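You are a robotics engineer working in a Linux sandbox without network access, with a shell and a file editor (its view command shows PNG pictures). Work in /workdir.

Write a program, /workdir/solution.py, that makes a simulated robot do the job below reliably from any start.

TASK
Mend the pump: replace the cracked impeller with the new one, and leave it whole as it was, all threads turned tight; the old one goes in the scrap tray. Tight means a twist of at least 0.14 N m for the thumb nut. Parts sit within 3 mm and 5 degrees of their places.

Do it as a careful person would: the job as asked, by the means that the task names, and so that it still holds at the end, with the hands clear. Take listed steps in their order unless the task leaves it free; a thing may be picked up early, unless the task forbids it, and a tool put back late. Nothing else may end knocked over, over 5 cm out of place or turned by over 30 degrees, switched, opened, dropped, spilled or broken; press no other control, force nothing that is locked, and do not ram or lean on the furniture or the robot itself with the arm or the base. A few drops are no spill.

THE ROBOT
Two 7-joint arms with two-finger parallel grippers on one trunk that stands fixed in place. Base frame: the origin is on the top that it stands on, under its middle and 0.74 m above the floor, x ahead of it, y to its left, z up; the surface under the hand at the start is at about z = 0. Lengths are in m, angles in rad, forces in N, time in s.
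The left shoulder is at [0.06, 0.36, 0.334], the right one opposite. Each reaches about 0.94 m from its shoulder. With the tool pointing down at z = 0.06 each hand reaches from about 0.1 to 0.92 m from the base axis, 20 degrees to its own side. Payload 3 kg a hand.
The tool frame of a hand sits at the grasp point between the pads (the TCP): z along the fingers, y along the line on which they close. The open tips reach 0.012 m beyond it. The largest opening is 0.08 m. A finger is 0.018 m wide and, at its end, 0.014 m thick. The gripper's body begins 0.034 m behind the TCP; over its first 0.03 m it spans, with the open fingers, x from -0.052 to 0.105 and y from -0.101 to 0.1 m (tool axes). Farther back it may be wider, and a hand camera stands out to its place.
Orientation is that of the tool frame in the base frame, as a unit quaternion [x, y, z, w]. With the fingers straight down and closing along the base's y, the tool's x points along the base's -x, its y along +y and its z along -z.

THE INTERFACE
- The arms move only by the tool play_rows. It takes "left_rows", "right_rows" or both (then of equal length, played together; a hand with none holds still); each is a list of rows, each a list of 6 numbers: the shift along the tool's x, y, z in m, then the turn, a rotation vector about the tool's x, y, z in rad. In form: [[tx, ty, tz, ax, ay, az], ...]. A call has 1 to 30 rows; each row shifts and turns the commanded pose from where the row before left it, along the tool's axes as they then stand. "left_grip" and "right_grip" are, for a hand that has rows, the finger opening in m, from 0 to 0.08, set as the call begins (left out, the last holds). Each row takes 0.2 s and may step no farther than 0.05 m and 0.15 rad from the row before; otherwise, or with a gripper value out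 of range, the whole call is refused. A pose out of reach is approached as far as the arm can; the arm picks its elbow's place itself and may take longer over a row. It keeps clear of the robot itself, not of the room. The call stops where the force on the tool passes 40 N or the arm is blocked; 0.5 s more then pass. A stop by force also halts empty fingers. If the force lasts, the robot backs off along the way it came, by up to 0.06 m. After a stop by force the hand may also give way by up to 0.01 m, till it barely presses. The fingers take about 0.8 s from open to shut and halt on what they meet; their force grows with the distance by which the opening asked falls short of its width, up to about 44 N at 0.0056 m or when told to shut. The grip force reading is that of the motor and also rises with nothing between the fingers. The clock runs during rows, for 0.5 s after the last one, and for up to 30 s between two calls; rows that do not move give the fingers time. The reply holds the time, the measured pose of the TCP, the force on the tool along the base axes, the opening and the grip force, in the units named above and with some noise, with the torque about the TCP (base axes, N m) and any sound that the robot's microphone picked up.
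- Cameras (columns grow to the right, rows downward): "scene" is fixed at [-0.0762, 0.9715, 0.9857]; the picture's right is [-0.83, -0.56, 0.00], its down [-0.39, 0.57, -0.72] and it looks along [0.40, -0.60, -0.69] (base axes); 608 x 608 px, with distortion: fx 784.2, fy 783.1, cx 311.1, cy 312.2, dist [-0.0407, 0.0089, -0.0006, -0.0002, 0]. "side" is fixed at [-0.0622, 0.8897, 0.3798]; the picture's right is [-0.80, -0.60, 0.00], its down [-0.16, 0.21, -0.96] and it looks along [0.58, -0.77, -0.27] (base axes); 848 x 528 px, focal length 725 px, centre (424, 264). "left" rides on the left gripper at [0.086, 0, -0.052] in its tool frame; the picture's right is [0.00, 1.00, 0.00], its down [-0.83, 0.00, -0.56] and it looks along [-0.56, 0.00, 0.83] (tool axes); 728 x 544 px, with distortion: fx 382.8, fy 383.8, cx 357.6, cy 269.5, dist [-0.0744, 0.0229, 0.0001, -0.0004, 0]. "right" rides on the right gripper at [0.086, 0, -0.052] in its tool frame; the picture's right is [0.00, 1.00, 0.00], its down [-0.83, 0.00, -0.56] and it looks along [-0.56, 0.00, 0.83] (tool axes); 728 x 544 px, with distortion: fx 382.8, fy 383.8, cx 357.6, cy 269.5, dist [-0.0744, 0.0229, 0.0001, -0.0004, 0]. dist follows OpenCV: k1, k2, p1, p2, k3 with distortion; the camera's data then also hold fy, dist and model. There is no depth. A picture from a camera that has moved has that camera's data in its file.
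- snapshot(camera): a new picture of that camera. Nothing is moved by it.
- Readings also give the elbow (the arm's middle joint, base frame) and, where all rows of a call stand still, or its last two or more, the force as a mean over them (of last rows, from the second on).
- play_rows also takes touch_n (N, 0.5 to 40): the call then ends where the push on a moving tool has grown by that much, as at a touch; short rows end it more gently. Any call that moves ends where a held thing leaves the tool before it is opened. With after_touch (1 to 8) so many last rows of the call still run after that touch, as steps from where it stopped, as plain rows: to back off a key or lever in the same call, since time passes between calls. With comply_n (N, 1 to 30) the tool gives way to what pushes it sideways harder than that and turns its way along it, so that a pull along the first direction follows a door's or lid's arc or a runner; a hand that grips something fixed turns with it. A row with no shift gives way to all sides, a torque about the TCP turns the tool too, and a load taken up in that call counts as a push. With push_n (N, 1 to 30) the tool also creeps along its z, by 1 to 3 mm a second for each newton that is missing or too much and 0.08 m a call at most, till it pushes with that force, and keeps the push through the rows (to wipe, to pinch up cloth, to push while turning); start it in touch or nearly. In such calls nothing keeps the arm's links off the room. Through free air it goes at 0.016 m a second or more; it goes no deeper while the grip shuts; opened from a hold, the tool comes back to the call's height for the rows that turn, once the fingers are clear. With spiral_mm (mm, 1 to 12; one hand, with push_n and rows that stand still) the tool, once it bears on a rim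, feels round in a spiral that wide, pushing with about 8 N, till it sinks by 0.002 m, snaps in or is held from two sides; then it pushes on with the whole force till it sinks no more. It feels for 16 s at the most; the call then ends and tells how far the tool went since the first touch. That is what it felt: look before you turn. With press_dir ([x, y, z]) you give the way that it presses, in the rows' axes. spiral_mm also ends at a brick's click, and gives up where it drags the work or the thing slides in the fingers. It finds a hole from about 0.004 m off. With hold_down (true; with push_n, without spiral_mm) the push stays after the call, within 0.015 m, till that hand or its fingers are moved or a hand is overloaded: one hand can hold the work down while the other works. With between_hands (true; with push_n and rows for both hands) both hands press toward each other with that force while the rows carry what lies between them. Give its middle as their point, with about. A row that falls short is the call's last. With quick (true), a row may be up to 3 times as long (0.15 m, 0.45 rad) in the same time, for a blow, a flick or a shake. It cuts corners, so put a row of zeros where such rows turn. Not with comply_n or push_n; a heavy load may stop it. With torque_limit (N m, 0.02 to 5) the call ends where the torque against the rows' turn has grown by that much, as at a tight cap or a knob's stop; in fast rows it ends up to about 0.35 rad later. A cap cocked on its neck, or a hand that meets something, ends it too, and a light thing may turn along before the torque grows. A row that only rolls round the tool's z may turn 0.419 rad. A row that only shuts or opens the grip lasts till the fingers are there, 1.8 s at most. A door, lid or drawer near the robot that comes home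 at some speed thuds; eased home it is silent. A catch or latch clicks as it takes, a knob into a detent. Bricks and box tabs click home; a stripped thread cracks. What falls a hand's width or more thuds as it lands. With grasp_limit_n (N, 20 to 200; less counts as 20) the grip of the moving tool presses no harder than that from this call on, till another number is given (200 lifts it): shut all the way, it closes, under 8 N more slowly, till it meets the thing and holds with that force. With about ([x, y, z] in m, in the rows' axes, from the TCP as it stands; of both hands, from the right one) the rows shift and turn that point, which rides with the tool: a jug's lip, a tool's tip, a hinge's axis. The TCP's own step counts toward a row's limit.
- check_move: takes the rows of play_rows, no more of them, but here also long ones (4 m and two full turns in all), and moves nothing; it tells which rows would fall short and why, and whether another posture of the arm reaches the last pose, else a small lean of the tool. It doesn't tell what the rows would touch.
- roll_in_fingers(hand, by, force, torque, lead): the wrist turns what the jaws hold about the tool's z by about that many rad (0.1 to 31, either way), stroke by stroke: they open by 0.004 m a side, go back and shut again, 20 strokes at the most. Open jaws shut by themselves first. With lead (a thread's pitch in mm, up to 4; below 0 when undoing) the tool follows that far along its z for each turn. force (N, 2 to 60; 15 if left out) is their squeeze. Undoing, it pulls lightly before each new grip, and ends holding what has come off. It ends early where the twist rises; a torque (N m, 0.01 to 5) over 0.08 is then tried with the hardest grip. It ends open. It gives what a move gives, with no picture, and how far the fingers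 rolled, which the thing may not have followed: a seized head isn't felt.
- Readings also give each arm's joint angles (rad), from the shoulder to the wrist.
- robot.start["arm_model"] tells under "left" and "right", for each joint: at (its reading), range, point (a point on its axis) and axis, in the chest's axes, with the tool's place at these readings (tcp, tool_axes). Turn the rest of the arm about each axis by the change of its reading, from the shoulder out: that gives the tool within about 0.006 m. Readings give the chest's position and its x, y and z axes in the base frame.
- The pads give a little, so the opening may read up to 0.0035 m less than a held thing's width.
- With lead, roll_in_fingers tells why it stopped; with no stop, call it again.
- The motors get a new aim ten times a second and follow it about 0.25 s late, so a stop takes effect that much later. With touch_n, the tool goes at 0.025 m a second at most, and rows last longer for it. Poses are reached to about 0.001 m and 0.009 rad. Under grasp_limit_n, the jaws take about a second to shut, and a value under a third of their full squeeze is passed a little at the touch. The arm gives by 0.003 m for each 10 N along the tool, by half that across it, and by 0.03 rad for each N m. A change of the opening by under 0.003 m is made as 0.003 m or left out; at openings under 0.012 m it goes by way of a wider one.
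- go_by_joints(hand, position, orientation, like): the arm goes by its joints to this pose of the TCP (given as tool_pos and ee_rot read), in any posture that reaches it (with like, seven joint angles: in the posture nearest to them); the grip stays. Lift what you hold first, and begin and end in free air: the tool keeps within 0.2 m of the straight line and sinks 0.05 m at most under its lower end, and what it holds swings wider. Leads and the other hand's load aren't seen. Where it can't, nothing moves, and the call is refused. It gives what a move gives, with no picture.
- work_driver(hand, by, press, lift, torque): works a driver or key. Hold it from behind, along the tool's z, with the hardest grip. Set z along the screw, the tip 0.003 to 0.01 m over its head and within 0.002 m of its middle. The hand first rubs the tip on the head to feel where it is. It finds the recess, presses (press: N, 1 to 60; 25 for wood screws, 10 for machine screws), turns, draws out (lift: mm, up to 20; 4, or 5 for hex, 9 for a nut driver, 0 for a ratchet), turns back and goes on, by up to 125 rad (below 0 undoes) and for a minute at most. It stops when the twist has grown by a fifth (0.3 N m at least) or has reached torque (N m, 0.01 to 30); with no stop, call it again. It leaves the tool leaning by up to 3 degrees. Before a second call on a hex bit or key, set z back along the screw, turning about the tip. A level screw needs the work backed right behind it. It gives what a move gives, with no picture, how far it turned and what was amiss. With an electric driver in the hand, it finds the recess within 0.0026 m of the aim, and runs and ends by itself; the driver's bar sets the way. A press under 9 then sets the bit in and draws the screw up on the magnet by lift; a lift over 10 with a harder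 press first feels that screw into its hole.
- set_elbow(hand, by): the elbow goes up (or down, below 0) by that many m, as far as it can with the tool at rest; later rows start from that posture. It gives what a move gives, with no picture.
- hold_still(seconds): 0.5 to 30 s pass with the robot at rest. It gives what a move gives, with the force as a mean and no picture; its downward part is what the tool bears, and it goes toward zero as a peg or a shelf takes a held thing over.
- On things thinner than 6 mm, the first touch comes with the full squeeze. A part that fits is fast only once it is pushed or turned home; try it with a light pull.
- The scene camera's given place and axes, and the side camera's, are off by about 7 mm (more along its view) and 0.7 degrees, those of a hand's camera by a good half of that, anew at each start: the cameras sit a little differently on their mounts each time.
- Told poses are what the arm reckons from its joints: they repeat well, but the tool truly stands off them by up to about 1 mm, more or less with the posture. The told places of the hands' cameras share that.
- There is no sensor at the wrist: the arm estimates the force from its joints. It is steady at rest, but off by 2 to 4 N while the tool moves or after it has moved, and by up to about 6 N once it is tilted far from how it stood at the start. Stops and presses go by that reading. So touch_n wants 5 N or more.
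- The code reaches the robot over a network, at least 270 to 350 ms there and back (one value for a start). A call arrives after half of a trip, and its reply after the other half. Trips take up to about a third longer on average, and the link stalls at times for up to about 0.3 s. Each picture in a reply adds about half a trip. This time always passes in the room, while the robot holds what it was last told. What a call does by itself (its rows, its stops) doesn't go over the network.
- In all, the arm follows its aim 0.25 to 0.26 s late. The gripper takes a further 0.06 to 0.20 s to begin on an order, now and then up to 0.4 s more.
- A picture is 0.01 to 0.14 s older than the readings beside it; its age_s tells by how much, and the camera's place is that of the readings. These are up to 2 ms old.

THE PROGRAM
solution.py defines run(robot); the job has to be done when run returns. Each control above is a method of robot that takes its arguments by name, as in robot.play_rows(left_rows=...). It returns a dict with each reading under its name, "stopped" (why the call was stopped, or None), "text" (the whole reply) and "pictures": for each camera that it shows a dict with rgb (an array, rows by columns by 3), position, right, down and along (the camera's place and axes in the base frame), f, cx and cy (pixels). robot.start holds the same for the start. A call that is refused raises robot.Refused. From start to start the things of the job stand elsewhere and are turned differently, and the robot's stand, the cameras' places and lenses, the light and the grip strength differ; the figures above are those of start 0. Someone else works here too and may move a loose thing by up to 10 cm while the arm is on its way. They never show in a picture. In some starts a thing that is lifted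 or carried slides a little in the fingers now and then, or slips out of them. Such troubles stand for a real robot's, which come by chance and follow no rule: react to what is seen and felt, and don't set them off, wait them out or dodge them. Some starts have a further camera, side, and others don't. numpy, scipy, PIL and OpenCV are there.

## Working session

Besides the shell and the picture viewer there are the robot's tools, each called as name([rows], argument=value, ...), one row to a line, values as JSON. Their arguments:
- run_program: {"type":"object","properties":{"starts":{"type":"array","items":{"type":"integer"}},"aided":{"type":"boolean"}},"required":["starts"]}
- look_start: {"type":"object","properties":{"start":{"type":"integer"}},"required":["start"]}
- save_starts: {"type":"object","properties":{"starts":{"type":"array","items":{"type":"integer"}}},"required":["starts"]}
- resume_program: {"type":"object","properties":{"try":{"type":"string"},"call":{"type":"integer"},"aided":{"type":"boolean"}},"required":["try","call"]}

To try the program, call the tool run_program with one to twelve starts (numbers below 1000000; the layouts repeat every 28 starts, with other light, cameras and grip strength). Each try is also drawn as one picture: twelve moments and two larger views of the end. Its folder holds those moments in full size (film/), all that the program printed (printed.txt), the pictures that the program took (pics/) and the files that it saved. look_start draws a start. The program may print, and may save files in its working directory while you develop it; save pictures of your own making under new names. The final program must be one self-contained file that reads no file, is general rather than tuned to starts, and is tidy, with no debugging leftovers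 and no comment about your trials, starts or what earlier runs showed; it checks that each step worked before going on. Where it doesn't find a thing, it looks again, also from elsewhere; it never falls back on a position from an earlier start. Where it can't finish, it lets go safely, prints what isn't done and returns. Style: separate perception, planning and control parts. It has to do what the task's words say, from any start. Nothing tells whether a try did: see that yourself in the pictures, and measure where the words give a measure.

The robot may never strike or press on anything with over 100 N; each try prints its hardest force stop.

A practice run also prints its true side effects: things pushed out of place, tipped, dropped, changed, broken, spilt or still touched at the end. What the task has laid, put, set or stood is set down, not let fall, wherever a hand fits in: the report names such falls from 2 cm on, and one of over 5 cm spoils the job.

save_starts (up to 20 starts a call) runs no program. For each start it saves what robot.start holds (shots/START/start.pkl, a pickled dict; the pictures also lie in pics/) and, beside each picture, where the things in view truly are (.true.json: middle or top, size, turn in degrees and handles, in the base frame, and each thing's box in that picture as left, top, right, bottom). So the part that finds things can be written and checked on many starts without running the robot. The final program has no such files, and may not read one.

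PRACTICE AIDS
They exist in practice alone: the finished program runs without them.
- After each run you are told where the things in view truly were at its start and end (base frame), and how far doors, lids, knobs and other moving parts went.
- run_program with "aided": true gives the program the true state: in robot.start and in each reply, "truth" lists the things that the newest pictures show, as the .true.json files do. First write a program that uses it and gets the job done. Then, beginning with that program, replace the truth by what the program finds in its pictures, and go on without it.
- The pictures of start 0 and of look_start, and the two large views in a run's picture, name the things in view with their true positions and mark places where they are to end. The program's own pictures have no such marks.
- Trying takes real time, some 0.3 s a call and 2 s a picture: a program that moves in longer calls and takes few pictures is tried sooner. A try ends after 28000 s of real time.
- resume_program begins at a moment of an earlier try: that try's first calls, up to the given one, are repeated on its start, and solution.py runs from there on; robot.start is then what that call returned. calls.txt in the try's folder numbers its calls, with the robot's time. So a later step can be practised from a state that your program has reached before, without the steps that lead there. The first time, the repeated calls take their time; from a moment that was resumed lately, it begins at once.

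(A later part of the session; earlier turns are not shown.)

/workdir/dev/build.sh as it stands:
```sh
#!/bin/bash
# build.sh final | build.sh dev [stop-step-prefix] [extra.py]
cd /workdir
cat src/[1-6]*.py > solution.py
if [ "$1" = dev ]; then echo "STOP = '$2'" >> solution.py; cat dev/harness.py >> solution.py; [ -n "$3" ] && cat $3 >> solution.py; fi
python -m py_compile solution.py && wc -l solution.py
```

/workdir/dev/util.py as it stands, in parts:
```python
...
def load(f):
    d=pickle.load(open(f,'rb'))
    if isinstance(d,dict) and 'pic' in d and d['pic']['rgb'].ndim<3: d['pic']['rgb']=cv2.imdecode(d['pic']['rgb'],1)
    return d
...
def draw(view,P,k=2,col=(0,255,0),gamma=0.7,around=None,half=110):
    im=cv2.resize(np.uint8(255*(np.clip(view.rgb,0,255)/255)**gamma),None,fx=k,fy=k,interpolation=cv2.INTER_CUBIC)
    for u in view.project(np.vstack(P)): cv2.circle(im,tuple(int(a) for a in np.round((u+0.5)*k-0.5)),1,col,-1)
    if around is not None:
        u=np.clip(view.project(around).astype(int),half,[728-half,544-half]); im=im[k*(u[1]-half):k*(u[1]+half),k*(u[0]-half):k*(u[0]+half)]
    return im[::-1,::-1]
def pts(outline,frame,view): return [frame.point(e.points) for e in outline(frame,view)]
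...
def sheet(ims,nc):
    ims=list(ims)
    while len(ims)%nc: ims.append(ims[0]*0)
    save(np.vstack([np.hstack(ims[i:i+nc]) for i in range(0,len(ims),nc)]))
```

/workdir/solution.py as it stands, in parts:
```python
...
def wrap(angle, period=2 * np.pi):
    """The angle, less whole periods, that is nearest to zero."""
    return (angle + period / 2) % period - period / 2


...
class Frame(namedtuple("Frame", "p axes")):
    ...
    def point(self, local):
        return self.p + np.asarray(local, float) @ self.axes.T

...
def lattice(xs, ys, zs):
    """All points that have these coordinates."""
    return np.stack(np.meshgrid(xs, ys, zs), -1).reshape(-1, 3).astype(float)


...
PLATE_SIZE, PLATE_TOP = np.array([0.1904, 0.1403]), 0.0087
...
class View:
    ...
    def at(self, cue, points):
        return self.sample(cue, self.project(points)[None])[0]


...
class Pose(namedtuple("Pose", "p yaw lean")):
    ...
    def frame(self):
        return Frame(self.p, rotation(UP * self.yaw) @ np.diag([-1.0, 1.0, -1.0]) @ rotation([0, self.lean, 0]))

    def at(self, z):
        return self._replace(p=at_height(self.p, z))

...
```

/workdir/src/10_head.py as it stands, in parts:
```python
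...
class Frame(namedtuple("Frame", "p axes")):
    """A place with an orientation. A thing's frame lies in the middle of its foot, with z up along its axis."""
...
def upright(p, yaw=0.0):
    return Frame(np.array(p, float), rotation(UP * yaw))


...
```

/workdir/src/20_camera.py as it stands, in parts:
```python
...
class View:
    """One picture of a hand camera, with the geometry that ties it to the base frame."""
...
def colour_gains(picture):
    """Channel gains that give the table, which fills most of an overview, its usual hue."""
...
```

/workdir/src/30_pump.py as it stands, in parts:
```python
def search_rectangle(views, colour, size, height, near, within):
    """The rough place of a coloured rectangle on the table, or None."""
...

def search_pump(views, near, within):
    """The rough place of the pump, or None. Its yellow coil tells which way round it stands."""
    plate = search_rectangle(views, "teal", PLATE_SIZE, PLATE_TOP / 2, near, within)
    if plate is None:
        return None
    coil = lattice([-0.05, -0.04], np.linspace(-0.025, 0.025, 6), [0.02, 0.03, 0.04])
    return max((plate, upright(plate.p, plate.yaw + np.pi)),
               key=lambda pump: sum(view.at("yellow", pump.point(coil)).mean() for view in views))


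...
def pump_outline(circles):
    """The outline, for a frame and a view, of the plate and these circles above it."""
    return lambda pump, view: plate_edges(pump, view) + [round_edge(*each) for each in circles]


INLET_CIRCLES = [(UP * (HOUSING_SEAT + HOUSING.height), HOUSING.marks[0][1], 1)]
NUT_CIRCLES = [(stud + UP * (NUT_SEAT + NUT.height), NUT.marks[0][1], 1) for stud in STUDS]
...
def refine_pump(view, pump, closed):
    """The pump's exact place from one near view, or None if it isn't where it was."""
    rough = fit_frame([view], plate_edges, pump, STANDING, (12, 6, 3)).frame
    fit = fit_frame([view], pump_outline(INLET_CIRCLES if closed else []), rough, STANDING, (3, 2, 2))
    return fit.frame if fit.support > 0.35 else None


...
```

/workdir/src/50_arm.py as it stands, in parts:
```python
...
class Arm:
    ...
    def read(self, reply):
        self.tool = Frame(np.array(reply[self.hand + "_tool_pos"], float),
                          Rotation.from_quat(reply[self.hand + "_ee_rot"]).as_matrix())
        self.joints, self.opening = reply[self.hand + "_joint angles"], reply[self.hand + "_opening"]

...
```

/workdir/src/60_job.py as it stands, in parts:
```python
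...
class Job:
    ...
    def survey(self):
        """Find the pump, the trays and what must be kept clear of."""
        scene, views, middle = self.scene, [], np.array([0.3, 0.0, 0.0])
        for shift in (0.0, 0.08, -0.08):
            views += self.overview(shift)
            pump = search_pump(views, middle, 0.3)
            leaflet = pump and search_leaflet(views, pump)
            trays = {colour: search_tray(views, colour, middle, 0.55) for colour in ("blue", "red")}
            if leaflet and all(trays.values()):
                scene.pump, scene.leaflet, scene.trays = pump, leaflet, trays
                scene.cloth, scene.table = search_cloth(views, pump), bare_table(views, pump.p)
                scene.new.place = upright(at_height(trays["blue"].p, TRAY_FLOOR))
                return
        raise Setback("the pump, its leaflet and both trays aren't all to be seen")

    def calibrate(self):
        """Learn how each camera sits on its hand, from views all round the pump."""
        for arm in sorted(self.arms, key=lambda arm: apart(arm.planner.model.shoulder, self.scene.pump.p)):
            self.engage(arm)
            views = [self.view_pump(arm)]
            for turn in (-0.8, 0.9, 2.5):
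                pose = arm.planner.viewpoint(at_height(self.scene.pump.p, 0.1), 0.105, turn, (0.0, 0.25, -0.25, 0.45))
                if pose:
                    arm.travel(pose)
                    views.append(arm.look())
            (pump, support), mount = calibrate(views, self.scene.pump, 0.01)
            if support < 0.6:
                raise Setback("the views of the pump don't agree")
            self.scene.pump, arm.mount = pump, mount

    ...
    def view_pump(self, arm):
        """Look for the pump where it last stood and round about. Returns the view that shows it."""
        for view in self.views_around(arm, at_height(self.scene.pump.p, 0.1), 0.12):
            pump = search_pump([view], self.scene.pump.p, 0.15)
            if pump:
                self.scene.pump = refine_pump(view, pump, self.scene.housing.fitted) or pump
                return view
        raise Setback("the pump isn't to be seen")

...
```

```bash
cd /workdir; cat src/40_plan.py | sed -n 1,260p; cat runs/052_start350/pics/045_right.json; sed -n 80,227p runs/052_start350/calls.txt | awk '{printf "%s:%s ", $1,$4}'
```

```text
# ======================================================================================================================
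# Planning
# ======================================================================================================================

HAND = np.vstack([*(lattice([x], np.linspace(-0.101, 0.101, 9), [z, -0.08]) for x, z in
                    ((-0.052, -0.045), (-0.035, -0.034), (-0.01, -0.034), (0.015, -0.034), (0.035, -0.034))),
                  *(lattice([x], [-0.025, 0, 0.025], [z, -0.075]) for x, z in
                    ((0.06, -0.034), (0.085, -0.04), (0.105, -0.054))),
                  cylinder(0.055, -0.12, -0.18, count=12), cylinder(0.055, -0.24, -0.29, count=12)])
CAMERA, SIGHT = np.array([0.086, 0.0, -0.052]), np.array([-np.sin(0.45), 0.0, np.cos(0.45)])
ARM_CLEARANCE = 0.075       # kept by the hand from the middle of the other arm's links
WRIST_CLEARANCE = 0.193     # kept by the wrist from the other arm's shoulder joint
RIGHT_WALL = -0.50          # the top of an upper arm that leans back meets the wall just beyond this y
ROBOT_COLUMNS = [(0, 0, 0.065, 0.115), (-0.02, 0, 0.035, 1.0),
                 *((0.06, y, *size) for y in (-0.36, 0.36) for size in ((0.09, 0.07), (0.072, 0.3)))]
SWEEP = 0.85        # a hand on a nut can turn so far both ways before a finger meets the inlet
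LEANS = (0.0, 0.15, 0.25, 0.35, 0.45, -0.25, -0.45, 0.7, -0.55, 0.85)       # at which the hand clears the table
TIPPED = 0.7        # a part that is tilted further lies on its side or head


class Pose(namedtuple("Pose", "p yaw lean")):
    """A pose of the tool: fingers down, turned by yaw, their tips leaning toward the camera's side by lean."""

    @property
    def frame(self):
        return Frame(self.p, rotation(UP * self.yaw) @ np.diag([-1.0, 1.0, -1.0]) @ rotation([0, self.lean, 0]))

    def at(self, z):
        return self._replace(p=at_height(self.p, z))

    def moved(self, shift):
        return self._replace(p=self.p + shift)

    def turned(self, angle):
        return self._replace(yaw=self.yaw + angle)

    def passes(self, other):
        """Whether a tool that comes straight down to this pose comes near the other one."""
        return (apart(self.p, other.p) < 0.04 and -0.07 < other.p[2] - self.p[2] < 0.15
                and abs(wrap(self.yaw - other.yaw, np.pi)) < 0.5 and abs(self.lean - other.lean) < 0.3)

    def following(self, before, after):
        """The pose moved along with a thing that stood at before and stands at after."""
        return Pose(after.point(before.local(self.p)), self.yaw + wrap(after.yaw - before.yaw), self.lean)


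def gripping(part, frame, yaw, lean):
    """The pose in which the pads meet a part: by its head if it stands, by its middle if it lies tipped."""
    if frame.tilt < TIPPED:
        head = frame.point(UP * part.grip)
        return Pose(head + UP * 0.004 * abs(np.sin(lean)) + level(yaw) * 0.009 * np.sin(lean), yaw, lean)
    pose = Pose(frame.point(UP * part.height / 2) + UP * 0.0025, yaw, lean)
    return pose.moved(pose.frame.axes @ [0.005 * lean, 0, -0.006])


def righting(hold):
    """The lean that sets upright a part that is held so; none if its axis points at a finger."""
    x, _, z = hold.axes[:, 2]
    return np.arctan2(x, -z) * np.hypot(x, z)


def placing(hold, foot, yaw):
    """The pose in which a part that is held so has its foot on that point, as nearly upright as may be."""
    pose = Pose(foot, yaw, np.clip(righting(hold), min(LEANS), max(LEANS)))
    return pose.moved(-pose.frame.axes @ hold.p)


def placed(hold):
    """The frame in which a part that is held so is set down by a tool that isn't turned."""
    return placing(hold, np.zeros(3), 0.0).frame.carry(hold)


class ArmModel:
    """The kinematics of one arm, with its elbow kept upright."""

    def __init__(self, start, hand):
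        model, chest = start["arm_model"][hand], np.array(start["chest position"])
        self.reading, self.limits = np.array(model["at"]), np.array(model["range"])
        self.points, self.axes = np.array(model["point"]) + chest, np.array(model["axis"])
        self.axes /= np.linalg.norm(self.axes, axis=1, keepdims=True)
        self.tool = Frame(np.array(model["tcp"]) + chest, np.array(model["tool_axes"]).T)
        self.shoulder, self.sense = self.points[0], np.sign(self.axes[0, 2])
        ahead, outward, z = (0.16, 0.33, 0.42) if hand == "left" else (0.39, 0.01, 0.66)
        self.rest = Pose(at_height(self.shoulder + [ahead, outward, 0], z), np.arctan2(outward, ahead), 0.0)

    def heading(self, point):
        """The bearing of a point from the shoulder."""
        return np.arctan2(point[1] - self.shoulder[1], point[0] - self.shoulder[0])

    def yaws(self, point, yaw, period):
        """The yaws a whole number of periods from this one that the wrist's range covers there."""
        low, high = np.sort(self.heading(point) - self.sense * self.limits[6])
        return np.arange(low + (yaw - low) % period, high, period)

    def forward(self, joints):
        """The tool's frame, and a point on each joint's axis with that axis."""
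        moved, points, axes = upright(np.zeros(3)), [], []
        for point, axis, angle in zip(self.points, self.axes, joints - self.reading):
            points.append(moved.point(point))
            axes.append(moved.axes @ axis)
            turn = rotation(axis * angle)
            moved = moved.carry(Frame(point - turn @ point, turn))
        return moved.carry(self.tool), np.array(points), np.array(axes)

    def solve(self, pose):
        """The joint angles for a pose, whatever their limits, or None."""
        heading, goal, free = self.heading(pose.p), pose.frame, [0, 1, 3, 4, 5, 6]
        joints = np.array([self.sense * heading, 0.2, 0, 2.3, 0, 0.7, self.sense * (heading - pose.yaw)])
        for _ in range(20):
            tool, points, axes = self.forward(joints)
            error = np.r_[goal.p - tool.p, 0.3 * rotation_vector(goal.axes @ tool.axes.T)]
            if np.linalg.norm(error) < 3e-4:
                return joints
            slopes = np.vstack([np.cross(axes, tool.p - points).T, 0.3 * axes.T])[:, free]
            change = np.linalg.solve(slopes.T @ slopes + 1e-4 * np.eye(6), slopes.T @ error)
            joints[free] += change * min(1, 0.5 / np.abs(change).max())
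        return None

    def admits(self, joints):
        """Whether this posture is off the joints' limits and unstretched."""
        margin = np.array([0.1, 0.1, 0.1, 0.025, 0.1, 0.1, 0.1])
        return joints[3] > 0.8 and ((joints > self.limits[:, 0] + margin) & (joints < self.limits[:, 1] - margin)).all()

    def skeleton(self, pose):
        """Rows of points along the shoulder joint, the arm's links, its hand and its camera in this pose."""
        tool, points, axes = self.forward(self.solve(pose))
        bones = [(self.shoulder - 0.06 * axes[1], self.shoulder + 0.06 * axes[1]), (self.shoulder, points[3]),
                 (points[3], points[5]), (points[5], tool.p), tool.point([[0, -0.07, -0.06], [0, 0.07, -0.06]]),
                 tool.point([[0, 0, -0.06], CAMERA])]
        return np.array([np.linspace(a, b, 8) for a, b in bones])


class Item:
    """One of the pump's parts: where it belongs on the pump, and where it is."""

    def __init__(self, part, seat, fitted=True):
        self.part, self.seat, self.fitted = part, upright(seat), fitted
        self.place = None           # its frame while it lies loose
        self.doubtful = True        # whether it has to be looked for before it is taken
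        self.parking = None         # the spot on the table that is kept for it
        self.slack = 0              # of a nut on its stud: how many strokes it stands off its seat

    @property
    def tipped(self):
        return self.place is not None and self.place.tilt > TIPPED

    @property
    def opening(self):
        return 2 * self.part.radius + 0.01 if self.tipped else self.part.opening


class Scene:
    """What stands on the table, as last seen."""

    def __init__(self):
        self.pump = self.leaflet = self.table = None
        self.trays, self.cloth = {}, np.zeros((0, 3))
        self.nuts = [Item(NUT, stud + UP * NUT_SEAT) for stud in STUDS]
        self.housing = Item(HOUSING, UP * HOUSING_SEAT)
        self.old, self.new = Item(OLD_IMPELLER, UP * IMPELLER_SEAT), Item(NEW_IMPELLER, UP * IMPELLER_SEAT, False)
        self.items = [self.housing, *self.nuts, self.old, self.new]

    def floor(self, point):
        """The height of what a part would stand on there."""
        grounds = [(self.pump, PLATE_SIZE, PLATE_TOP), *((tray, TRAY_SIZE, TRAY_FLOOR) for tray in self.trays.values())]
        return next((z for frame, size, z in grounds if (np.abs(frame.local(point)[:2]) < size / 2).all()), 0.0)

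    def bodies(self, but):
        """What could be mistaken for this item in a picture, as pieces and their frame."""
        face = lattice([0], [-LEAFLET_WIDTH / 2, LEAFLET_WIDTH / 2], [0.01, LEAFLET_HEIGHT])
        face[:, 0] = face[:, 2] / np.tan(LEAFLET_SLOPE)
        others = [(item.part.pieces, self.pump.carry(item.seat) if item.fitted else item.place)
                  for item in self.items if item is not but and (item.fitted or item.place)]
        pump = [cylinder(0.055, 0.04, STUD_TOP), cylinder(0.04, 0.02, 0.05, np.array([-0.03, 0, 0]))]
        return [(pump, self.pump), ([face], self.leaflet), *others]

    def columns(self, but):
        """Upright cylinders (x, y, radius, height) that cover the robot's feet and the things, but for one item."""
        rows = list(ROBOT_COLUMNS)
        if self.leaflet is None:
            return np.array(rows + [(0, 0, 2.0, LEAFLET_HEIGHT)])
        pump = [((0, 0), 0.056, 0.098 if self.housing.fitted else STUD_TOP), ((-0.045, 0), 0.035, 0.05)]
        if self.housing.fitted:
            pump += [((0, 0), 0.017, 0.108), ((0.055, 0.018), 0.017, 0.081)]
        rows += [(*self.pump.point([*centre, 0])[:2], radius, height) for centre, radius, height in pump]
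        span = np.linspace(-0.5, 0.5, 21)
        rim = np.vstack([lattice(span, [-0.5, 0.5], [0]), lattice([-0.5, 0.5], span, [0])]) * [*TRAY_SIZE, 0]
        rows += [(x, y, 0.005, TRAY_RIM) for tray in self.trays.values() for x, y, _ in tray.point(rim)]
        rows += [(x, y, 0.03, 0.13) for x, y, _ in self.cloth]
        rows += [(*item.place.p[:2], item.part.radius, item.place.p[2] + item.part.height)
                 for item in self.items if item.place is not None and item is not but]
        return np.array(rows)

    def gap(self, points, but=None):
        """How far these points stay from the things on the table and from the wall behind the leaflet."""
        columns = self.columns(but)
        gap = np.maximum(apart(points[:, None], columns) - columns[:, 2], points[:, 2:] - columns[:, 3]).min()
        if self.leaflet is None:
            return gap
        low = points[points[:, 2] < PLATE_TOP + 0.002]
        gap = (np.abs(self.pump.local(low)[:, :2]) - PLATE_SIZE / 2).max(1).min(initial=gap)
        x, y, z = self.leaflet.local(points).T
        face = z * np.cos(LEAFLET_SLOPE) - x * np.sin(LEAFLET_SLOPE)
        to_wall = self.leaflet.p[0] + LEAFLET_DEPTH + 0.02 - points[:, 0].max()
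        return min(gap, to_wall, np.max([face, np.abs(y) - LEAFLET_WIDTH / 2, z - LEAFLET_HEIGHT], 0).min())


class Planner:
    """Chooses poses and routes for one arm while the other one rests."""

    def __init__(self, model, other, scene):
        self.model, self.scene, self.other = model, scene, other.skeleton(other.rest)
        self.shunned = []           # poses that the arm has failed to get to
        self.refused = []           # points to which the robot wouldn't swing on the way to the present goal
        self.ceilings = []          # points from which the tool couldn't rise on that way

    def arm_gap(self, joints):
        """How far the upper arm stays from the wall, and the wrist from the other shoulder."""
        points = self.model.forward(joints)[1]
        return min(points[2, 1] - RIGHT_WALL, np.linalg.norm(points[5] - self.other[0], axis=1).min() - WRIST_CLEARANCE)

    def allows(self, pose):
        """Whether the arm can come straight down to this pose."""
        postures = (self.model.solve(pose.at(z)) for z in sorted({max(pose.p[2], z) for z in (0, 0.13, 0.22)}))
        return not any(pose.passes(other) for other in self.shunned) and all(
            joints is not None and self.model.admits(joints) and self.arm_gap(joints) > 0.012 for joints in postures)

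    def to_arm(self, points):
        """How far these points stay from the resting arm."""
        return np.linalg.norm(points[:, None] - self.other.reshape(-1, 3), axis=2).min() - ARM_CLEARANCE

    def gap(self, points, but=None):
        """How far these points stay from everything but one item."""
        return min(self.scene.gap(points, but), self.to_arm(points))

    def room(self, pose, item):
        """The tool's clearance as it holds the item there. Within the pump only the hand counts, not the fingers."""
        within = apart(pose.p, self.scene.pump.p) < 0.056 and pose.p[2] > SHAFT_TOP
        points = HAND if within else np.vstack([HAND, *fingers(item.opening)])
        points = pose.frame.point(points)
        return self.gap(np.vstack([points, points + UP * max(0.16 - pose.p[2], 0)]), item)

    def usable(self, poses, item, margin=0.002, sweep=(0.0,)):
        """Those poses that are clear and within reach, also turned by the angles of sweep; the roomiest come first."""
        rooms = [min(self.room(pose.turned(angle), item) for angle in sweep) for pose in poses]
        twists = [pose.yaw - self.model.heading(pose.p) for pose in poses]
        merits = np.minimum(rooms, 0.03) - 0.004 * np.abs(twists)
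        return (poses[i] for i in np.argsort(merits)[::-1]
                if rooms[i] > margin and all(self.allows(poses[i].turned(angle)) for angle in sweep))

    def any_yaw(self, point):
        return self.model.yaws(point, self.model.heading(point), np.pi / 8)

    def grips(self, item, frame, lean, margin=0.002):
        """Poses that take an item; for one that lies tipped, some of them close right across its axis."""
        across = np.arctan2(frame.axes[1, 2], frame.axes[0, 2])
        yaws = self.model.yaws(frame.p, across, np.pi / 8) if frame.tilt > TIPPED else self.any_yaw(frame.p)
        return self.usable([gripping(item.part, frame, yaw, lean) for yaw in yaws], item, margin)
{"position": [0.1979, 0.0606, 0.2077], "right": [-0.951, 0.3094, 0.0034], "down": [0.2581, 0.7869, 0.5605], "along": [0.1708, 0.5339, -0.8281], "f": 382.8, "cx": 357.6, "cy": 269.5, "fy": 383.8, "dist": [-0.0744, 0.0229, 0.0001, -0.0004, 0], "model": "radial", "age_s": 0.031}80:go_by_joints 81:go_by_joints 82:snapshot 83:go_by_joints 84:snapshot 85:go_by_joints 86:snapshot 87:go_by_joints 88:snapshot 89:play_rows 90:go_by_joints 91:go_by_joints 92:play_rows 93:play_rows 94:go_by_joints 95:go_by_joints 96:go_by_joints 97:snapshot 98:go_by_joints 99:snapshot 100:go_by_joints 101:snapshot 102:go_by_joints 103:snapshot 104:play_rows 105:go_by_joints 106:go_by_joints 107:play_rows 108:snapshot 109:go_by_joints 110:snapshot 111:go_by_joints 112:snapshot 113:go_by_joints 114:snapshot 115:play_rows 116:go_by_joints 117:go_by_joints 118:go_by_joints 119:snapshot 120:go_by_joints 121:snapshot 122:go_by_joints 123:snapshot 124:go_by_joints 125:snapshot 126:play_rows 127:go_by_joints 128:go_by_joints 129:play_rows 130:play_rows 131:go_by_joints 132:go_by_joints 133:go_by_joints 134:snapshot 135:go_by_joints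 136:snapshot 137:go_by_joints 138:snapshot 139:go_by_joints 140:snapshot 141:play_rows 142:go_by_joints 143:go_by_joints 144:play_rows 145:snapshot 146:go_by_joints 147:snapshot 148:go_by_joints 149:snapshot 150:go_by_joints 151:snapshot 152:play_rows 153:go_by_joints 154:go_by_joints 155:go_by_joints 156:snapshot 157:go_by_joints 158:snapshot 159:go_by_joints 160:snapshot 161:go_by_joints 162:snapshot 163:play_rows 164:go_by_joints 165:go_by_joints 166:play_rows 167:play_rows 168:go_by_joints 169:go_by_joints 170:go_by_joints 171:snapshot 172:go_by_joints 173:snapshot 174:go_by_joints 175:snapshot 176:go_by_joints 177:snapshot 178:play_rows 179:go_by_joints 180:go_by_joints 181:play_rows 182:snapshot 183:go_by_joints 184:snapshot 185:go_by_joints 186:snapshot 187:go_by_joints 188:snapshot 189:play_rows 190:go_by_joints 191:go_by_joints 192:go_by_joints 193:snapshot 194:go_by_joints 195:snapshot 196:go_by_joints 197:snapshot 198:go_by_joints 199:snapshot 200:play_rows 201:go_by_joints 202:go_by_joints 203:play_rows 204:play_rows 205:go_by_joints 206:go_by_joints 207:go_by_joints 208:snapshot 209:go_by_joints 210:snapshot 211:go_by_joints 212:snapshot 213:go_by_joints 214:snapshot 215:play_rows 216:go_by_joints 217:go_by_joints 218:play_rows 219:snapshot 220:go_by_joints 221:snapshot 222:go_by_joints 223:snapshot 224:go_by_joints 225:snapshot 226:play_rows 227:go_by_joints 
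```

```bash
cd /workdir; cat > dev/c350.py <<'E'
exec(open('/workdir/dev/util.py').read())
import json
def vw(run,n,hand,gains=None,mount=np.zeros(6)):
    j=json.load(open(f'/workdir/runs/{run}/pics/{n:03d}_{hand}.json'))
    j['rgb']=cv2.imread(f'/workdir/runs/{run}/pics/{n:03d}_{hand}.png')[:,:,::-1]
    A=np.array([j['right'],j['down'],j['along']]).T
    ct=np.array([[0,1,0],[-0.83,0,-0.56],[-0.56,0,0.83]]).T; u,_,vt=np.linalg.svd(A@ct.T); R=u@vt
    tool=Frame(np.array(j['position'])-R@[0.086,0,-0.052],R)
    g=colour_gains(j) if gains is None else gains
    return View(j,tool,0.08,mount,g),g
if __name__=='__main__':
    run='052_start350'
    _,gl=vw(run,5,'left'); _,gr=vw(run,6,'right'); print(gl,gr)
    true=upright([0.214,0.11,0],np.radians(-84))
    L=[vw(run,n,'left',gl)[0] for n in (10,13,15,18)]
    Rr=[vw(run,n,'right',gr)[0] for n in (45,48,50,53)]
    ims=[]
    for views in (L,Rr):
        p=search_pump([views[0]],true.p,0.15); print('search',p.p,np.degrees(p.yaw))
        p=refine_pump(views[0],p,True) or p; print('refine',p.p,np.degrees(p.yaw))
        (pump,s),m=calibrate(views,p,0.01); print('cal',pump.p,np.degrees(pump.yaw),s,m)
        for v in views: ims.append(draw(v,pts(pump_outline(INLET_CIRCLES+NUT_CIRCLES),pump,v),k=1))
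    sheet(ims[4:],2)
E
python dev/c350.py
```

```text
[1.0437 1.     0.9478] [1.0371 1.     0.933 ]
search [0.217  0.1095 0.    ] -83.99999999999997
refine [0.219 0.108 0.   ] -83.68756208544931
cal [ 0.2137  0.1108 -0.    ] -83.94959076264247 0.7926972909305064 [-0.0031 -0.0008 -0.007   0.0025  0.0017  0.0046]
search [0.2165 0.1175 0.    ] 97.0
refine [0.2147 0.1132 0.    ] 97.34466807161924
cal [0.2141 0.1091 0.    ] 96.42904507277257 0.5565110565110565 [ 0.0009 -0.0036  0.0007  0.0004 -0.0057 -0.0015]
```

View /workdir/pics/a.png

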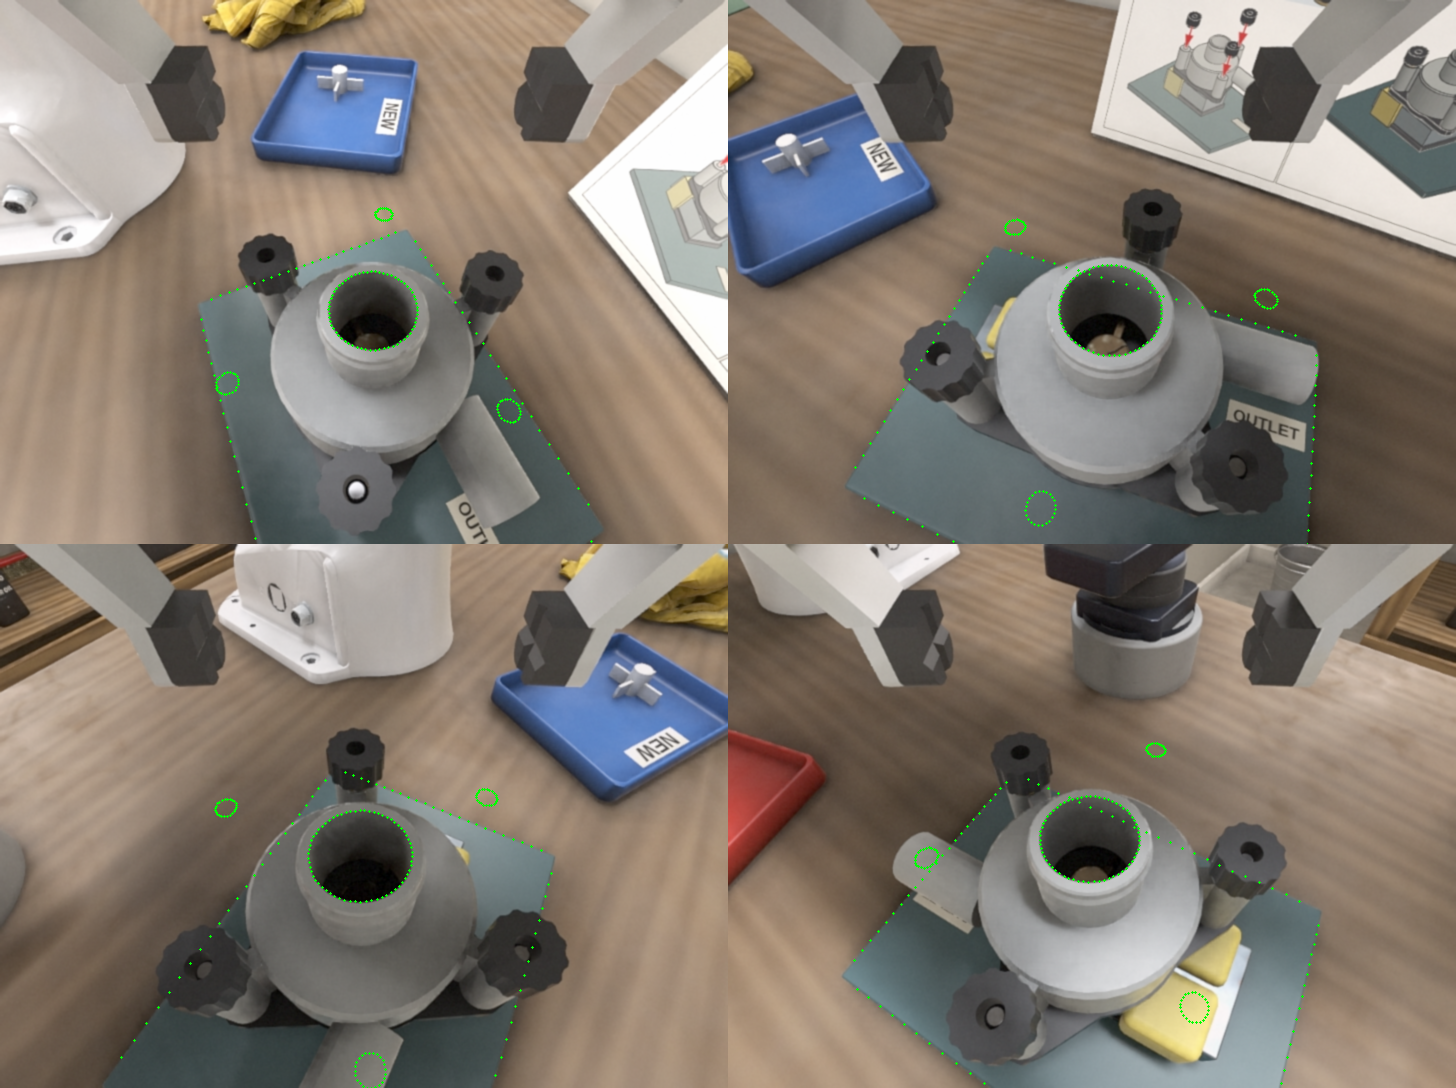

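```bash
cd /workdir; for d in runs/052_*; do echo $d $(stat -c '%y' $d/pics/000_left.png | cut -c12-19) $(stat -c '%y' $d/film.png | cut -c12-19); done; for d in runs/050_*; do echo $d $(stat -c '%y' $d/pics/000_left.png | cut -c12-19) $(stat -c '%y' $d/film.png | cut -c12-19); done; nproc; uptime
python - <<'E'
import re
def sub(f,a,b):
    s=open(f).read(); assert s.count(a)==1,(f,a,s.count(a)); open(f,'w').write(s.replace(a,b))
sub('src/30_pump.py','''def search_pump(views, near, within):
    """The rough place of the pump, or None. Its yellow coil tells which way round it stands."""
    plate = search_rectangle(views, "teal", PLATE_SIZE, PLATE_TOP / 2, near, within)
    if plate is None:
        return None
    coil = lattice([-0.05, -0.04], np.linspace(-0.025, 0.025, 6), [0.02, 0.03, 0.04])
    return max((plate, upright(plate.p, plate.yaw + np.pi)),
               key=lambda pump: sum(view.at("yellow", pump.point(coil)).mean() for view in views))
''','''def right_way_round(views, pump):
    """The pump's frame, turned about if the views show its yellow coil at the other end."""
    coil = lattice([-0.05, -0.04], np.linspace(-0.025, 0.025, 6), [0.02, 0.03, 0.04])
    turned = upright(pump.p, pump.yaw + np.pi)
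    here, there = (sum(view.at("yellow", frame.point(coil)).mean() for view in views) for frame in (pump, turned))
    return turned if there > here + 0.05 else pump


def search_pump(views, expected, within):
    """The rough place of the pump, or None. Where its coil is hidden, it is taken to face as expected."""
    plate = search_rectangle(views, "teal", PLATE_SIZE, PLATE_TOP / 2, expected.p, within)
    return plate and right_way_round(views, upright(plate.p, expected.yaw + wrap(plate.yaw - expected.yaw, np.pi)))
''')
sub('src/60_job.py','pump = search_pump(views, middle, 0.3)','pump = search_pump(views, upright(middle), 0.3)')
sub('src/60_job.py','pump = search_pump([view], self.scene.pump.p, 0.15)','pump = search_pump([view], self.scene.pump, 0.15)')
sub('src/60_job.py','calibrate(views, self.scene.pump, 0.01)','calibrate(views, right_way_round(views, self.scene.pump), 0.01)')
E
grep -n "search_pump\|right_way_round" src/*.py
cat > dev/c350b.py <<'E'
__name__='x'
exec(open('/workdir/dev/c350.py').read())
run='052_start350'
v5,gl=vw(run,5,'left'); v6,gr=vw(run,6,'right')
p=search_pump([v5,v6],upright([0.3,0,0]),0.3); print('survey',p.p,np.degrees(p.yaw))
L=[vw(run,n,'left',gl)[0] for n in (10,13,15,18)]
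Rr=[vw(run,n,'right',gr)[0] for n in (45,48,50,53)]
for flip in (0,np.pi):
  for views in (L,Rr):
    q=search_pump([views[0]],upright(p.p,p.yaw+flip),0.15); print(' search',q.p,np.degrees(q.yaw))
    q=refine_pump(views[0],q,True) or q
    (pump,s),m=calibrate(views,right_way_round(views,q),0.01); print('cal',pump.p,np.degrees(pump.yaw),s,m)
E
python dev/c350b.py; dev/build.sh final; grep -nE 'harness|Proxy|pickle|truth|open\(' solution.py; awk 'length>120' solution.py | wc -l; cp solution.py old/solution_053.py; rm -rf old/src_053; cp -r src old/src_053
```

```text
runs/052_start324 00:00:00 00:00:00
runs/052_start325 00:00:00 00:00:00
runs/052_start326 00:00:00 00:00:00
runs/052_start327 00:00:00 00:00:00
runs/052_start350 00:00:00 00:00:00
runs/050_start318 00:00:00 00:00:00
runs/050_start319 00:00:00 00:00:00
runs/050_start320 00:00:00 00:00:00
runs/050_start321 00:00:00 00:00:00
runs/050_start322 00:00:00 00:00:00
runs/050_start323 00:00:00 00:00:00
2
 14:40:27 up 21:00,  0 users,  load average: 0.05, 0.01, 0.00
src/30_pump.py:20:def right_way_round(views, pump):
src/30_pump.py:28:def search_pump(views, expected, within):
src/30_pump.py:31:    return plate and right_way_round(views, upright(plate.p, expected.yaw + wrap(plate.yaw - expected.yaw, np.pi)))
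src/60_job.py:46:            pump = search_pump(views, upright(middle), 0.3)
src/60_job.py:66:            (pump, support), mount = calibrate(views, right_way_round(views, self.scene.pump), 0.01)
src/60_job.py:83:            pump = search_pump([view], self.scene.pump, 0.15)
survey [0.216  0.1145 0.    ] -83.99999999999999
 search [0.217  0.1105 0.    ] -83.99999999999999
cal [ 0.2137  0.1108 -0.    ] -83.96219860415631 0.7938751472320377 [-0.0031 -0.0008 -0.007   0.0024  0.0016  0.0049]
 search [0.2155 0.1175 0.    ] -83.0
cal [0.2141 0.1091 0.    ] -83.6257132218288 0.8410757946210269 [ 0.0009 -0.0036  0.0007  0.0002 -0.0062 -0.0008]
 search [0.214  0.1105 0.    ] -83.99999999999997
cal [ 0.2137  0.1108 -0.    ] -83.94679710915017 0.7950530035335689 [-0.0031 -0.0008 -0.007   0.0025  0.0016  0.0048]
 search [0.214  0.1125 0.    ] 97.00000000000001
cal [ 0.2141  0.1091 -0.    ] -83.63044105855214 0.843520782396088 [ 0.0009 -0.0036  0.0007  0.0001 -0.0064 -0.0008]
1717 solution.py
0
```

run_program(starts=[378,328,329,330,331])

```text
start 378: the program ran to its end; ended at 1513 s after 643 calls; force stops 1, the hardest at 40 N; side effects: none; picture: runs/053_start378/film.png
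truly, at the start (base frame, m): pump jig middle [0.214, 0.11, 0.047], turned -84.0 degrees; pump housing middle [0.224, 0.103, 0.081], turned -84.0 degrees; new impeller middle [0.28, 0.399, 0.015], turned -118.0 degrees; thumb nut middle [0.26, 0.115, 0.091], turned -84.0 degrees; thumb nut middle [0.187, 0.147, 0.091], turned -84.0 degrees; thumb nut middle [0.196, 0.068, 0.091], turned -84.0 degrees; scrap top [0.3, -0.154, 0.004], turned -75.0 degrees; pump leaflet middle [0.495, -0.002, 0.133], turned -92.0 degrees; yellow t-shirt middle [0.275, 0.614, 0.035], its own corners (two of the hem, then the upper outer ends) [[0.28, 0.694, 0.002], [0.298, 0.618, 0.001], [0.177, 0.597, 0.001], [0.348, 0.674, 0.003]], the middle of its top edge [0.222, 0.522, 0.002], 17% lying open; spares tray middle [0.272, 0.364, 0.01], turned -118.0 degrees
truly, at the end (base frame, m): pump jig middle [0.213, 0.105, 0.047], turned -85.0 degrees; pump housing middle [0.223, 0.098, 0.081], turned -85.0 degrees; new impeller middle [0.213, 0.105, 0.068], turned 83.0 degrees; thumb nut middle [0.259, 0.109, 0.091], turned -35.0 degrees; thumb nut middle [0.187, 0.143, 0.091], turned -36.0 degrees; thumb nut middle [0.193, 0.064, 0.091], turned 117.0 degrees; cracked impeller middle [0.301, -0.163, 0.015], turned -116.0 degrees; scrap top [0.3, -0.154, 0.004], turned -75.0 degrees; yellow t-shirt middle [0.275, 0.614, 0.035], its own corners (two of the hem, then the upper outer ends) [[0.28, 0.694, 0.002], [0.298, 0.618, 0.001], [0.177, 0.597, 0.001], [0.348, 0.674, 0.003]], the middle of its top edge [0.222, 0.522, 0.002], 17% lying open
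screw on thumb nut 3: stopped in row 5 (left hand): the force on the tool passed its limit at 40 N (the readings are from after the stop); the commanded pose is now the measured one
The pump is mended.

start 328: the program ran to its end; ended at 1434 s after 602 calls; force stops 0; side effects: none; picture: runs/053_start328/film.png
truly, at the start (base frame, m): pump jig middle [0.317, 0.066, 0.047], turned -127.0 degrees; pump housing middle [0.319, 0.054, 0.081], turned -127.0 degrees; new impeller middle [0.392, 0.349, 0.015], turned -97.0 degrees; thumb nut middle [0.354, 0.038, 0.091], turned -127.0 degrees; thumb nut middle [0.322, 0.112, 0.091], turned -127.0 degrees; thumb nut middle [0.274, 0.048, 0.091], turned -127.0 degrees; scrap top [0.35, -0.2, 0.004], turned -58.0 degrees; pump leaflet middle [0.611, -0.055, 0.133], turned -92.0 degrees; yellow t-shirt middle [0.375, 0.564, 0.035], its own corners (two of the hem, then the upper outer ends) [[0.38, 0.644, 0.002], [0.398, 0.568, 0.001], [0.277, 0.547, 0.001], [0.448, 0.624, 0.003]], the middle of its top edge [0.322, 0.472, 0.002], 17% lying open; spares tray middle [0.398, 0.313, 0.01], turned -97.0 degrees; scrap tray middle [0.35, -0.2, 0.01], turned -58.0 degrees
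truly, at the end (base frame, m): pump jig middle [0.315, 0.063, 0.047], turned -127.0 degrees; pump housing middle [0.318, 0.051, 0.081], turned -127.0 degrees; new impeller middle [0.315, 0.063, 0.068], turned 130.0 degrees; thumb nut middle [0.352, 0.036, 0.091], turned -81.0 degrees; thumb nut middle [0.321, 0.109, 0.091], turned 120.0 degrees; thumb nut middle [0.273, 0.045, 0.091], turned -140.0 degrees; cracked impeller middle [0.354, -0.192, 0.015], turned -156.0 degrees; scrap top [0.35, -0.2, 0.004], turned -58.0 degrees; yellow t-shirt middle [0.375, 0.564, 0.035], its own corners (two of the hem, then the upper outer ends) [[0.38, 0.644, 0.002], [0.398, 0.568, 0.001], [0.277, 0.547, 0.001], [0.448, 0.624, 0.003]], the middle of its top edge [0.322, 0.472, 0.002], 17% lying open
The pump is mended.

start 329: the program ran to its end; ended at 1442 s after 598 calls; force stops 0; side effects: none; picture: runs/053_start329/film.png
truly, at the start (base frame, m): pump jig middle [0.288, 0.044, 0.047], turned -97.0 degrees; pump housing middle [0.297, 0.035, 0.081], turned -97.0 degrees; new impeller middle [0.368, 0.306, 0.015], turned -114.0 degrees; thumb nut middle [0.334, 0.038, 0.091], turned -97.0 degrees; thumb nut middle [0.271, 0.087, 0.091], turned -97.0 degrees; thumb nut middle [0.26, 0.007, 0.091], turned -97.0 degrees; scrap top [0.378, -0.222, 0.004], turned -101.0 degrees; pump leaflet middle [0.63, 0.015, 0.133], turned -90.0 degrees; yellow t-shirt middle [0.375, 0.564, 0.035], its own corners (two of the hem, then the upper outer ends) [[0.38, 0.644, 0.002], [0.398, 0.568, 0.001], [0.277, 0.547, 0.001], [0.448, 0.624, 0.003]], the middle of its top edge [0.322, 0.472, 0.002], 17% lying open; spares tray middle [0.363, 0.27, 0.01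], turned -114.0 degrees; scrap tray middle [0.378, -0.222, 0.01], turned -101.0 degrees
truly, at the end (base frame, m): pump jig middle [0.287, 0.043, 0.047], turned -97.0 degrees; pump housing middle [0.296, 0.034, 0.081], turned -97.0 degrees; new impeller middle [0.287, 0.043, 0.068], turned 132.0 degrees; thumb nut middle [0.333, 0.037, 0.091], turned -68.0 degrees; thumb nut middle [0.27, 0.086, 0.091], turned 87.0 degrees; thumb nut middle [0.26, 0.007, 0.091], turned -145.0 degrees; cracked impeller middle [0.379, -0.222, 0.015], turned -134.0 degrees; scrap top [0.378, -0.222, 0.004], turned -101.0 degrees; yellow t-shirt middle [0.375, 0.564, 0.035], its own corners (two of the hem, then the upper outer ends) [[0.38, 0.644, 0.002], [0.398, 0.568, 0.001], [0.277, 0.547, 0.001], [0.448, 0.624, 0.003]], the middle of its top edge [0.322, 0.472, 0.002], 17% lying open
The pump is mended.

start 330: the program ran to its end; ended at 1476 s after 617 calls; force stops 0; side effects: none; picture: runs/053_start330/film.png
truly, at the start (base frame, m): pump jig middle [0.223, 0.05, 0.047], turned -48.0 degrees; pump housing middle [0.235, 0.05, 0.081], turned -48.0 degrees; new impeller middle [0.331, 0.315, 0.015], turned -111.0 degrees; thumb nut middle [0.257, 0.081, 0.091], turned -48.0 degrees; thumb nut middle [0.179, 0.064, 0.091], turned -48.0 degrees; thumb nut middle [0.233, 0.005, 0.091], turned -48.0 degrees; cracked impeller middle [0.223, 0.05, 0.068], turned -48.0 degrees; scrap top [0.346, -0.198, 0.004], turned -97.0 degrees; pump leaflet middle [0.565, 0.036, 0.133], turned -94.0 degrees; scrap tray middle [0.346, -0.198, 0.01], turned -97.0 degrees; yellow t-shirt middle [0.325, 0.564, 0.035], its own corners (two of the hem, then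 the upper outer ends) [[0.329, 0.644, 0.002], [0.348, 0.569, 0.001], [0.226, 0.547, 0.001], [0.398, 0.624, 0.003]], the middle of its top edge [0.272, 0.472, 0.002], 17% lying open; spares tray middle [0.328, 0.279, 0.01], turned -111.0 degrees
truly, at the end (base frame, m): pump jig middle [0.223, 0.049, 0.047], turned -47.0 degrees; pump housing middle [0.236, 0.05, 0.081], turned -47.0 degrees; new impeller middle [0.223, 0.049, 0.068], turned -111.0 degrees; thumb nut middle [0.257, 0.081, 0.091], turned -14.0 degrees; thumb nut middle [0.179, 0.063, 0.091], turned -172.0 degrees; thumb nut middle [0.234, 0.005, 0.091], turned -138.0 degrees; cracked impeller middle [0.345, -0.199, 0.015], turned -87.0 degrees; scrap top [0.346, -0.198, 0.004], turned -97.0 degrees; yellow t-shirt middle [0.325, 0.564, 0.035], its own corners (two of the hem, then the upper outer ends) [[0.329, 0.644, 0.002], [0.348, 0.569, 0.001], [0.226, 0.547, 0.001], [0.398, 0.624, 0.003]], the middle of its top edge [0.272, 0.472, 0.002], 17% lying open
screw on thumb nut 3: the fingers didn't meet the thumb nut
The pump is mended.

start 331: the program ran to its end; ended at 1460 s after 614 calls; force stops 1, the hardest at 40 N; side effects: none; picture: runs/053_start331/film.png
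truly, at the start (base frame, m): pump jig middle [0.311, 0.02, 0.047], turned -93.0 degrees; pump housing middle [0.32, 0.012, 0.081], turned -93.0 degrees; new impeller middle [0.352, 0.297, 0.015], turned -88.0 degrees; thumb nut middle [0.357, 0.018, 0.091], turned -93.0 degrees; thumb nut middle [0.29, 0.061, 0.091], turned -93.0 degrees; thumb nut middle [0.286, -0.018, 0.091], turned -93.0 degrees; scrap top [0.323, -0.312, 0.004], turned -96.0 degrees; pump leaflet middle [0.549, -0.04, 0.133], turned -90.0 degrees; scrap tray middle [0.323, -0.312, 0.01], turned -96.0 degrees; spares tray middle [0.363, 0.262, 0.01], turned -88.0 degrees; yellow t-shirt middle [0.325, 0.514, 0.035], its own corners (two of the hem, then the upper outer ends) [[0.33, 0.594, 0.002], [0.348, 0.518, 0.001], [0.227, 0.497, 0.001], [0.398, 0.574, 0.003]], the middle of its top edge [0.272, 0.422, 0.002], 17% lying open
truly, at the end (base frame, m): pump jig middle [0.307, 0.017, 0.047], turned -93.0 degrees; pump housing middle [0.316, 0.008, 0.081], turned -94.0 degrees; new impeller middle [0.307, 0.017, 0.068], turned -121.0 degrees; thumb nut middle [0.353, 0.014, 0.091], turned -27.0 degrees; thumb nut middle [0.287, 0.058, 0.091], turned -45.0 degrees; thumb nut middle [0.282, -0.022, 0.091], turned -43.0 degrees; cracked impeller middle [0.327, -0.316, 0.015], turned -62.0 degrees; scrap top [0.323, -0.312, 0.004], turned -96.0 degrees; yellow t-shirt middle [0.325, 0.514, 0.035], its own corners (two of the hem, then the upper outer ends) [[0.33, 0.594, 0.002], [0.348, 0.518, 0.001], [0.227, 0.497, 0.001], [0.398, 0.574, 0.003]], the middle of its top edge [0.272, 0.422, 0.002], 17% lying open
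screw on thumb nut 3: stopped in row 1 (right hand): the force on the tool passed its limit at 40 N (the readings are from after the stop); the commanded pose is now the measured one
The pump is mended.
```

```bash
cd /workdir; cmp solution.py old/solution_053.py && echo same; for s in 378 331; do n=$(grep -c . runs/053_start$s/calls.txt); echo $s $n; cat runs/053_start$s/printed.txt; done
```

```text
same
378 643
screw on thumb nut 3: stopped in row 5 (left hand): the force on the tool passed its limit at 40 N (the readings are from after the stop); the commanded pose is now the measured one
The pump is mended.
331 614
screw on thumb nut 3: stopped in row 1 (right hand): the force on the tool passed its limit at 40 N (the readings are from after the stop); the commanded pose is now the measured one
The pump is mended.
```

View /workdir/runs/053_start378/film.png

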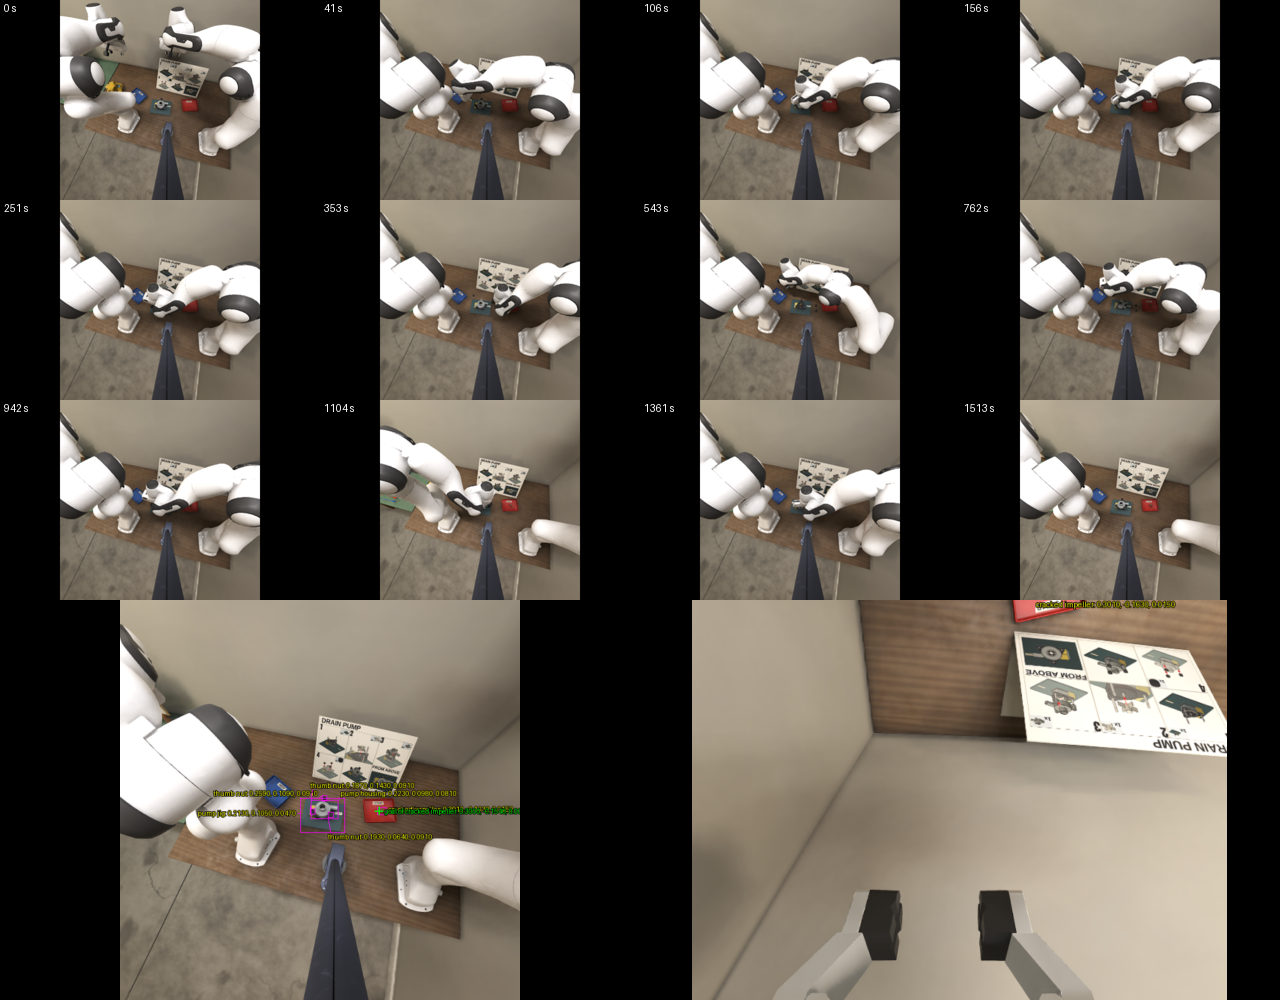

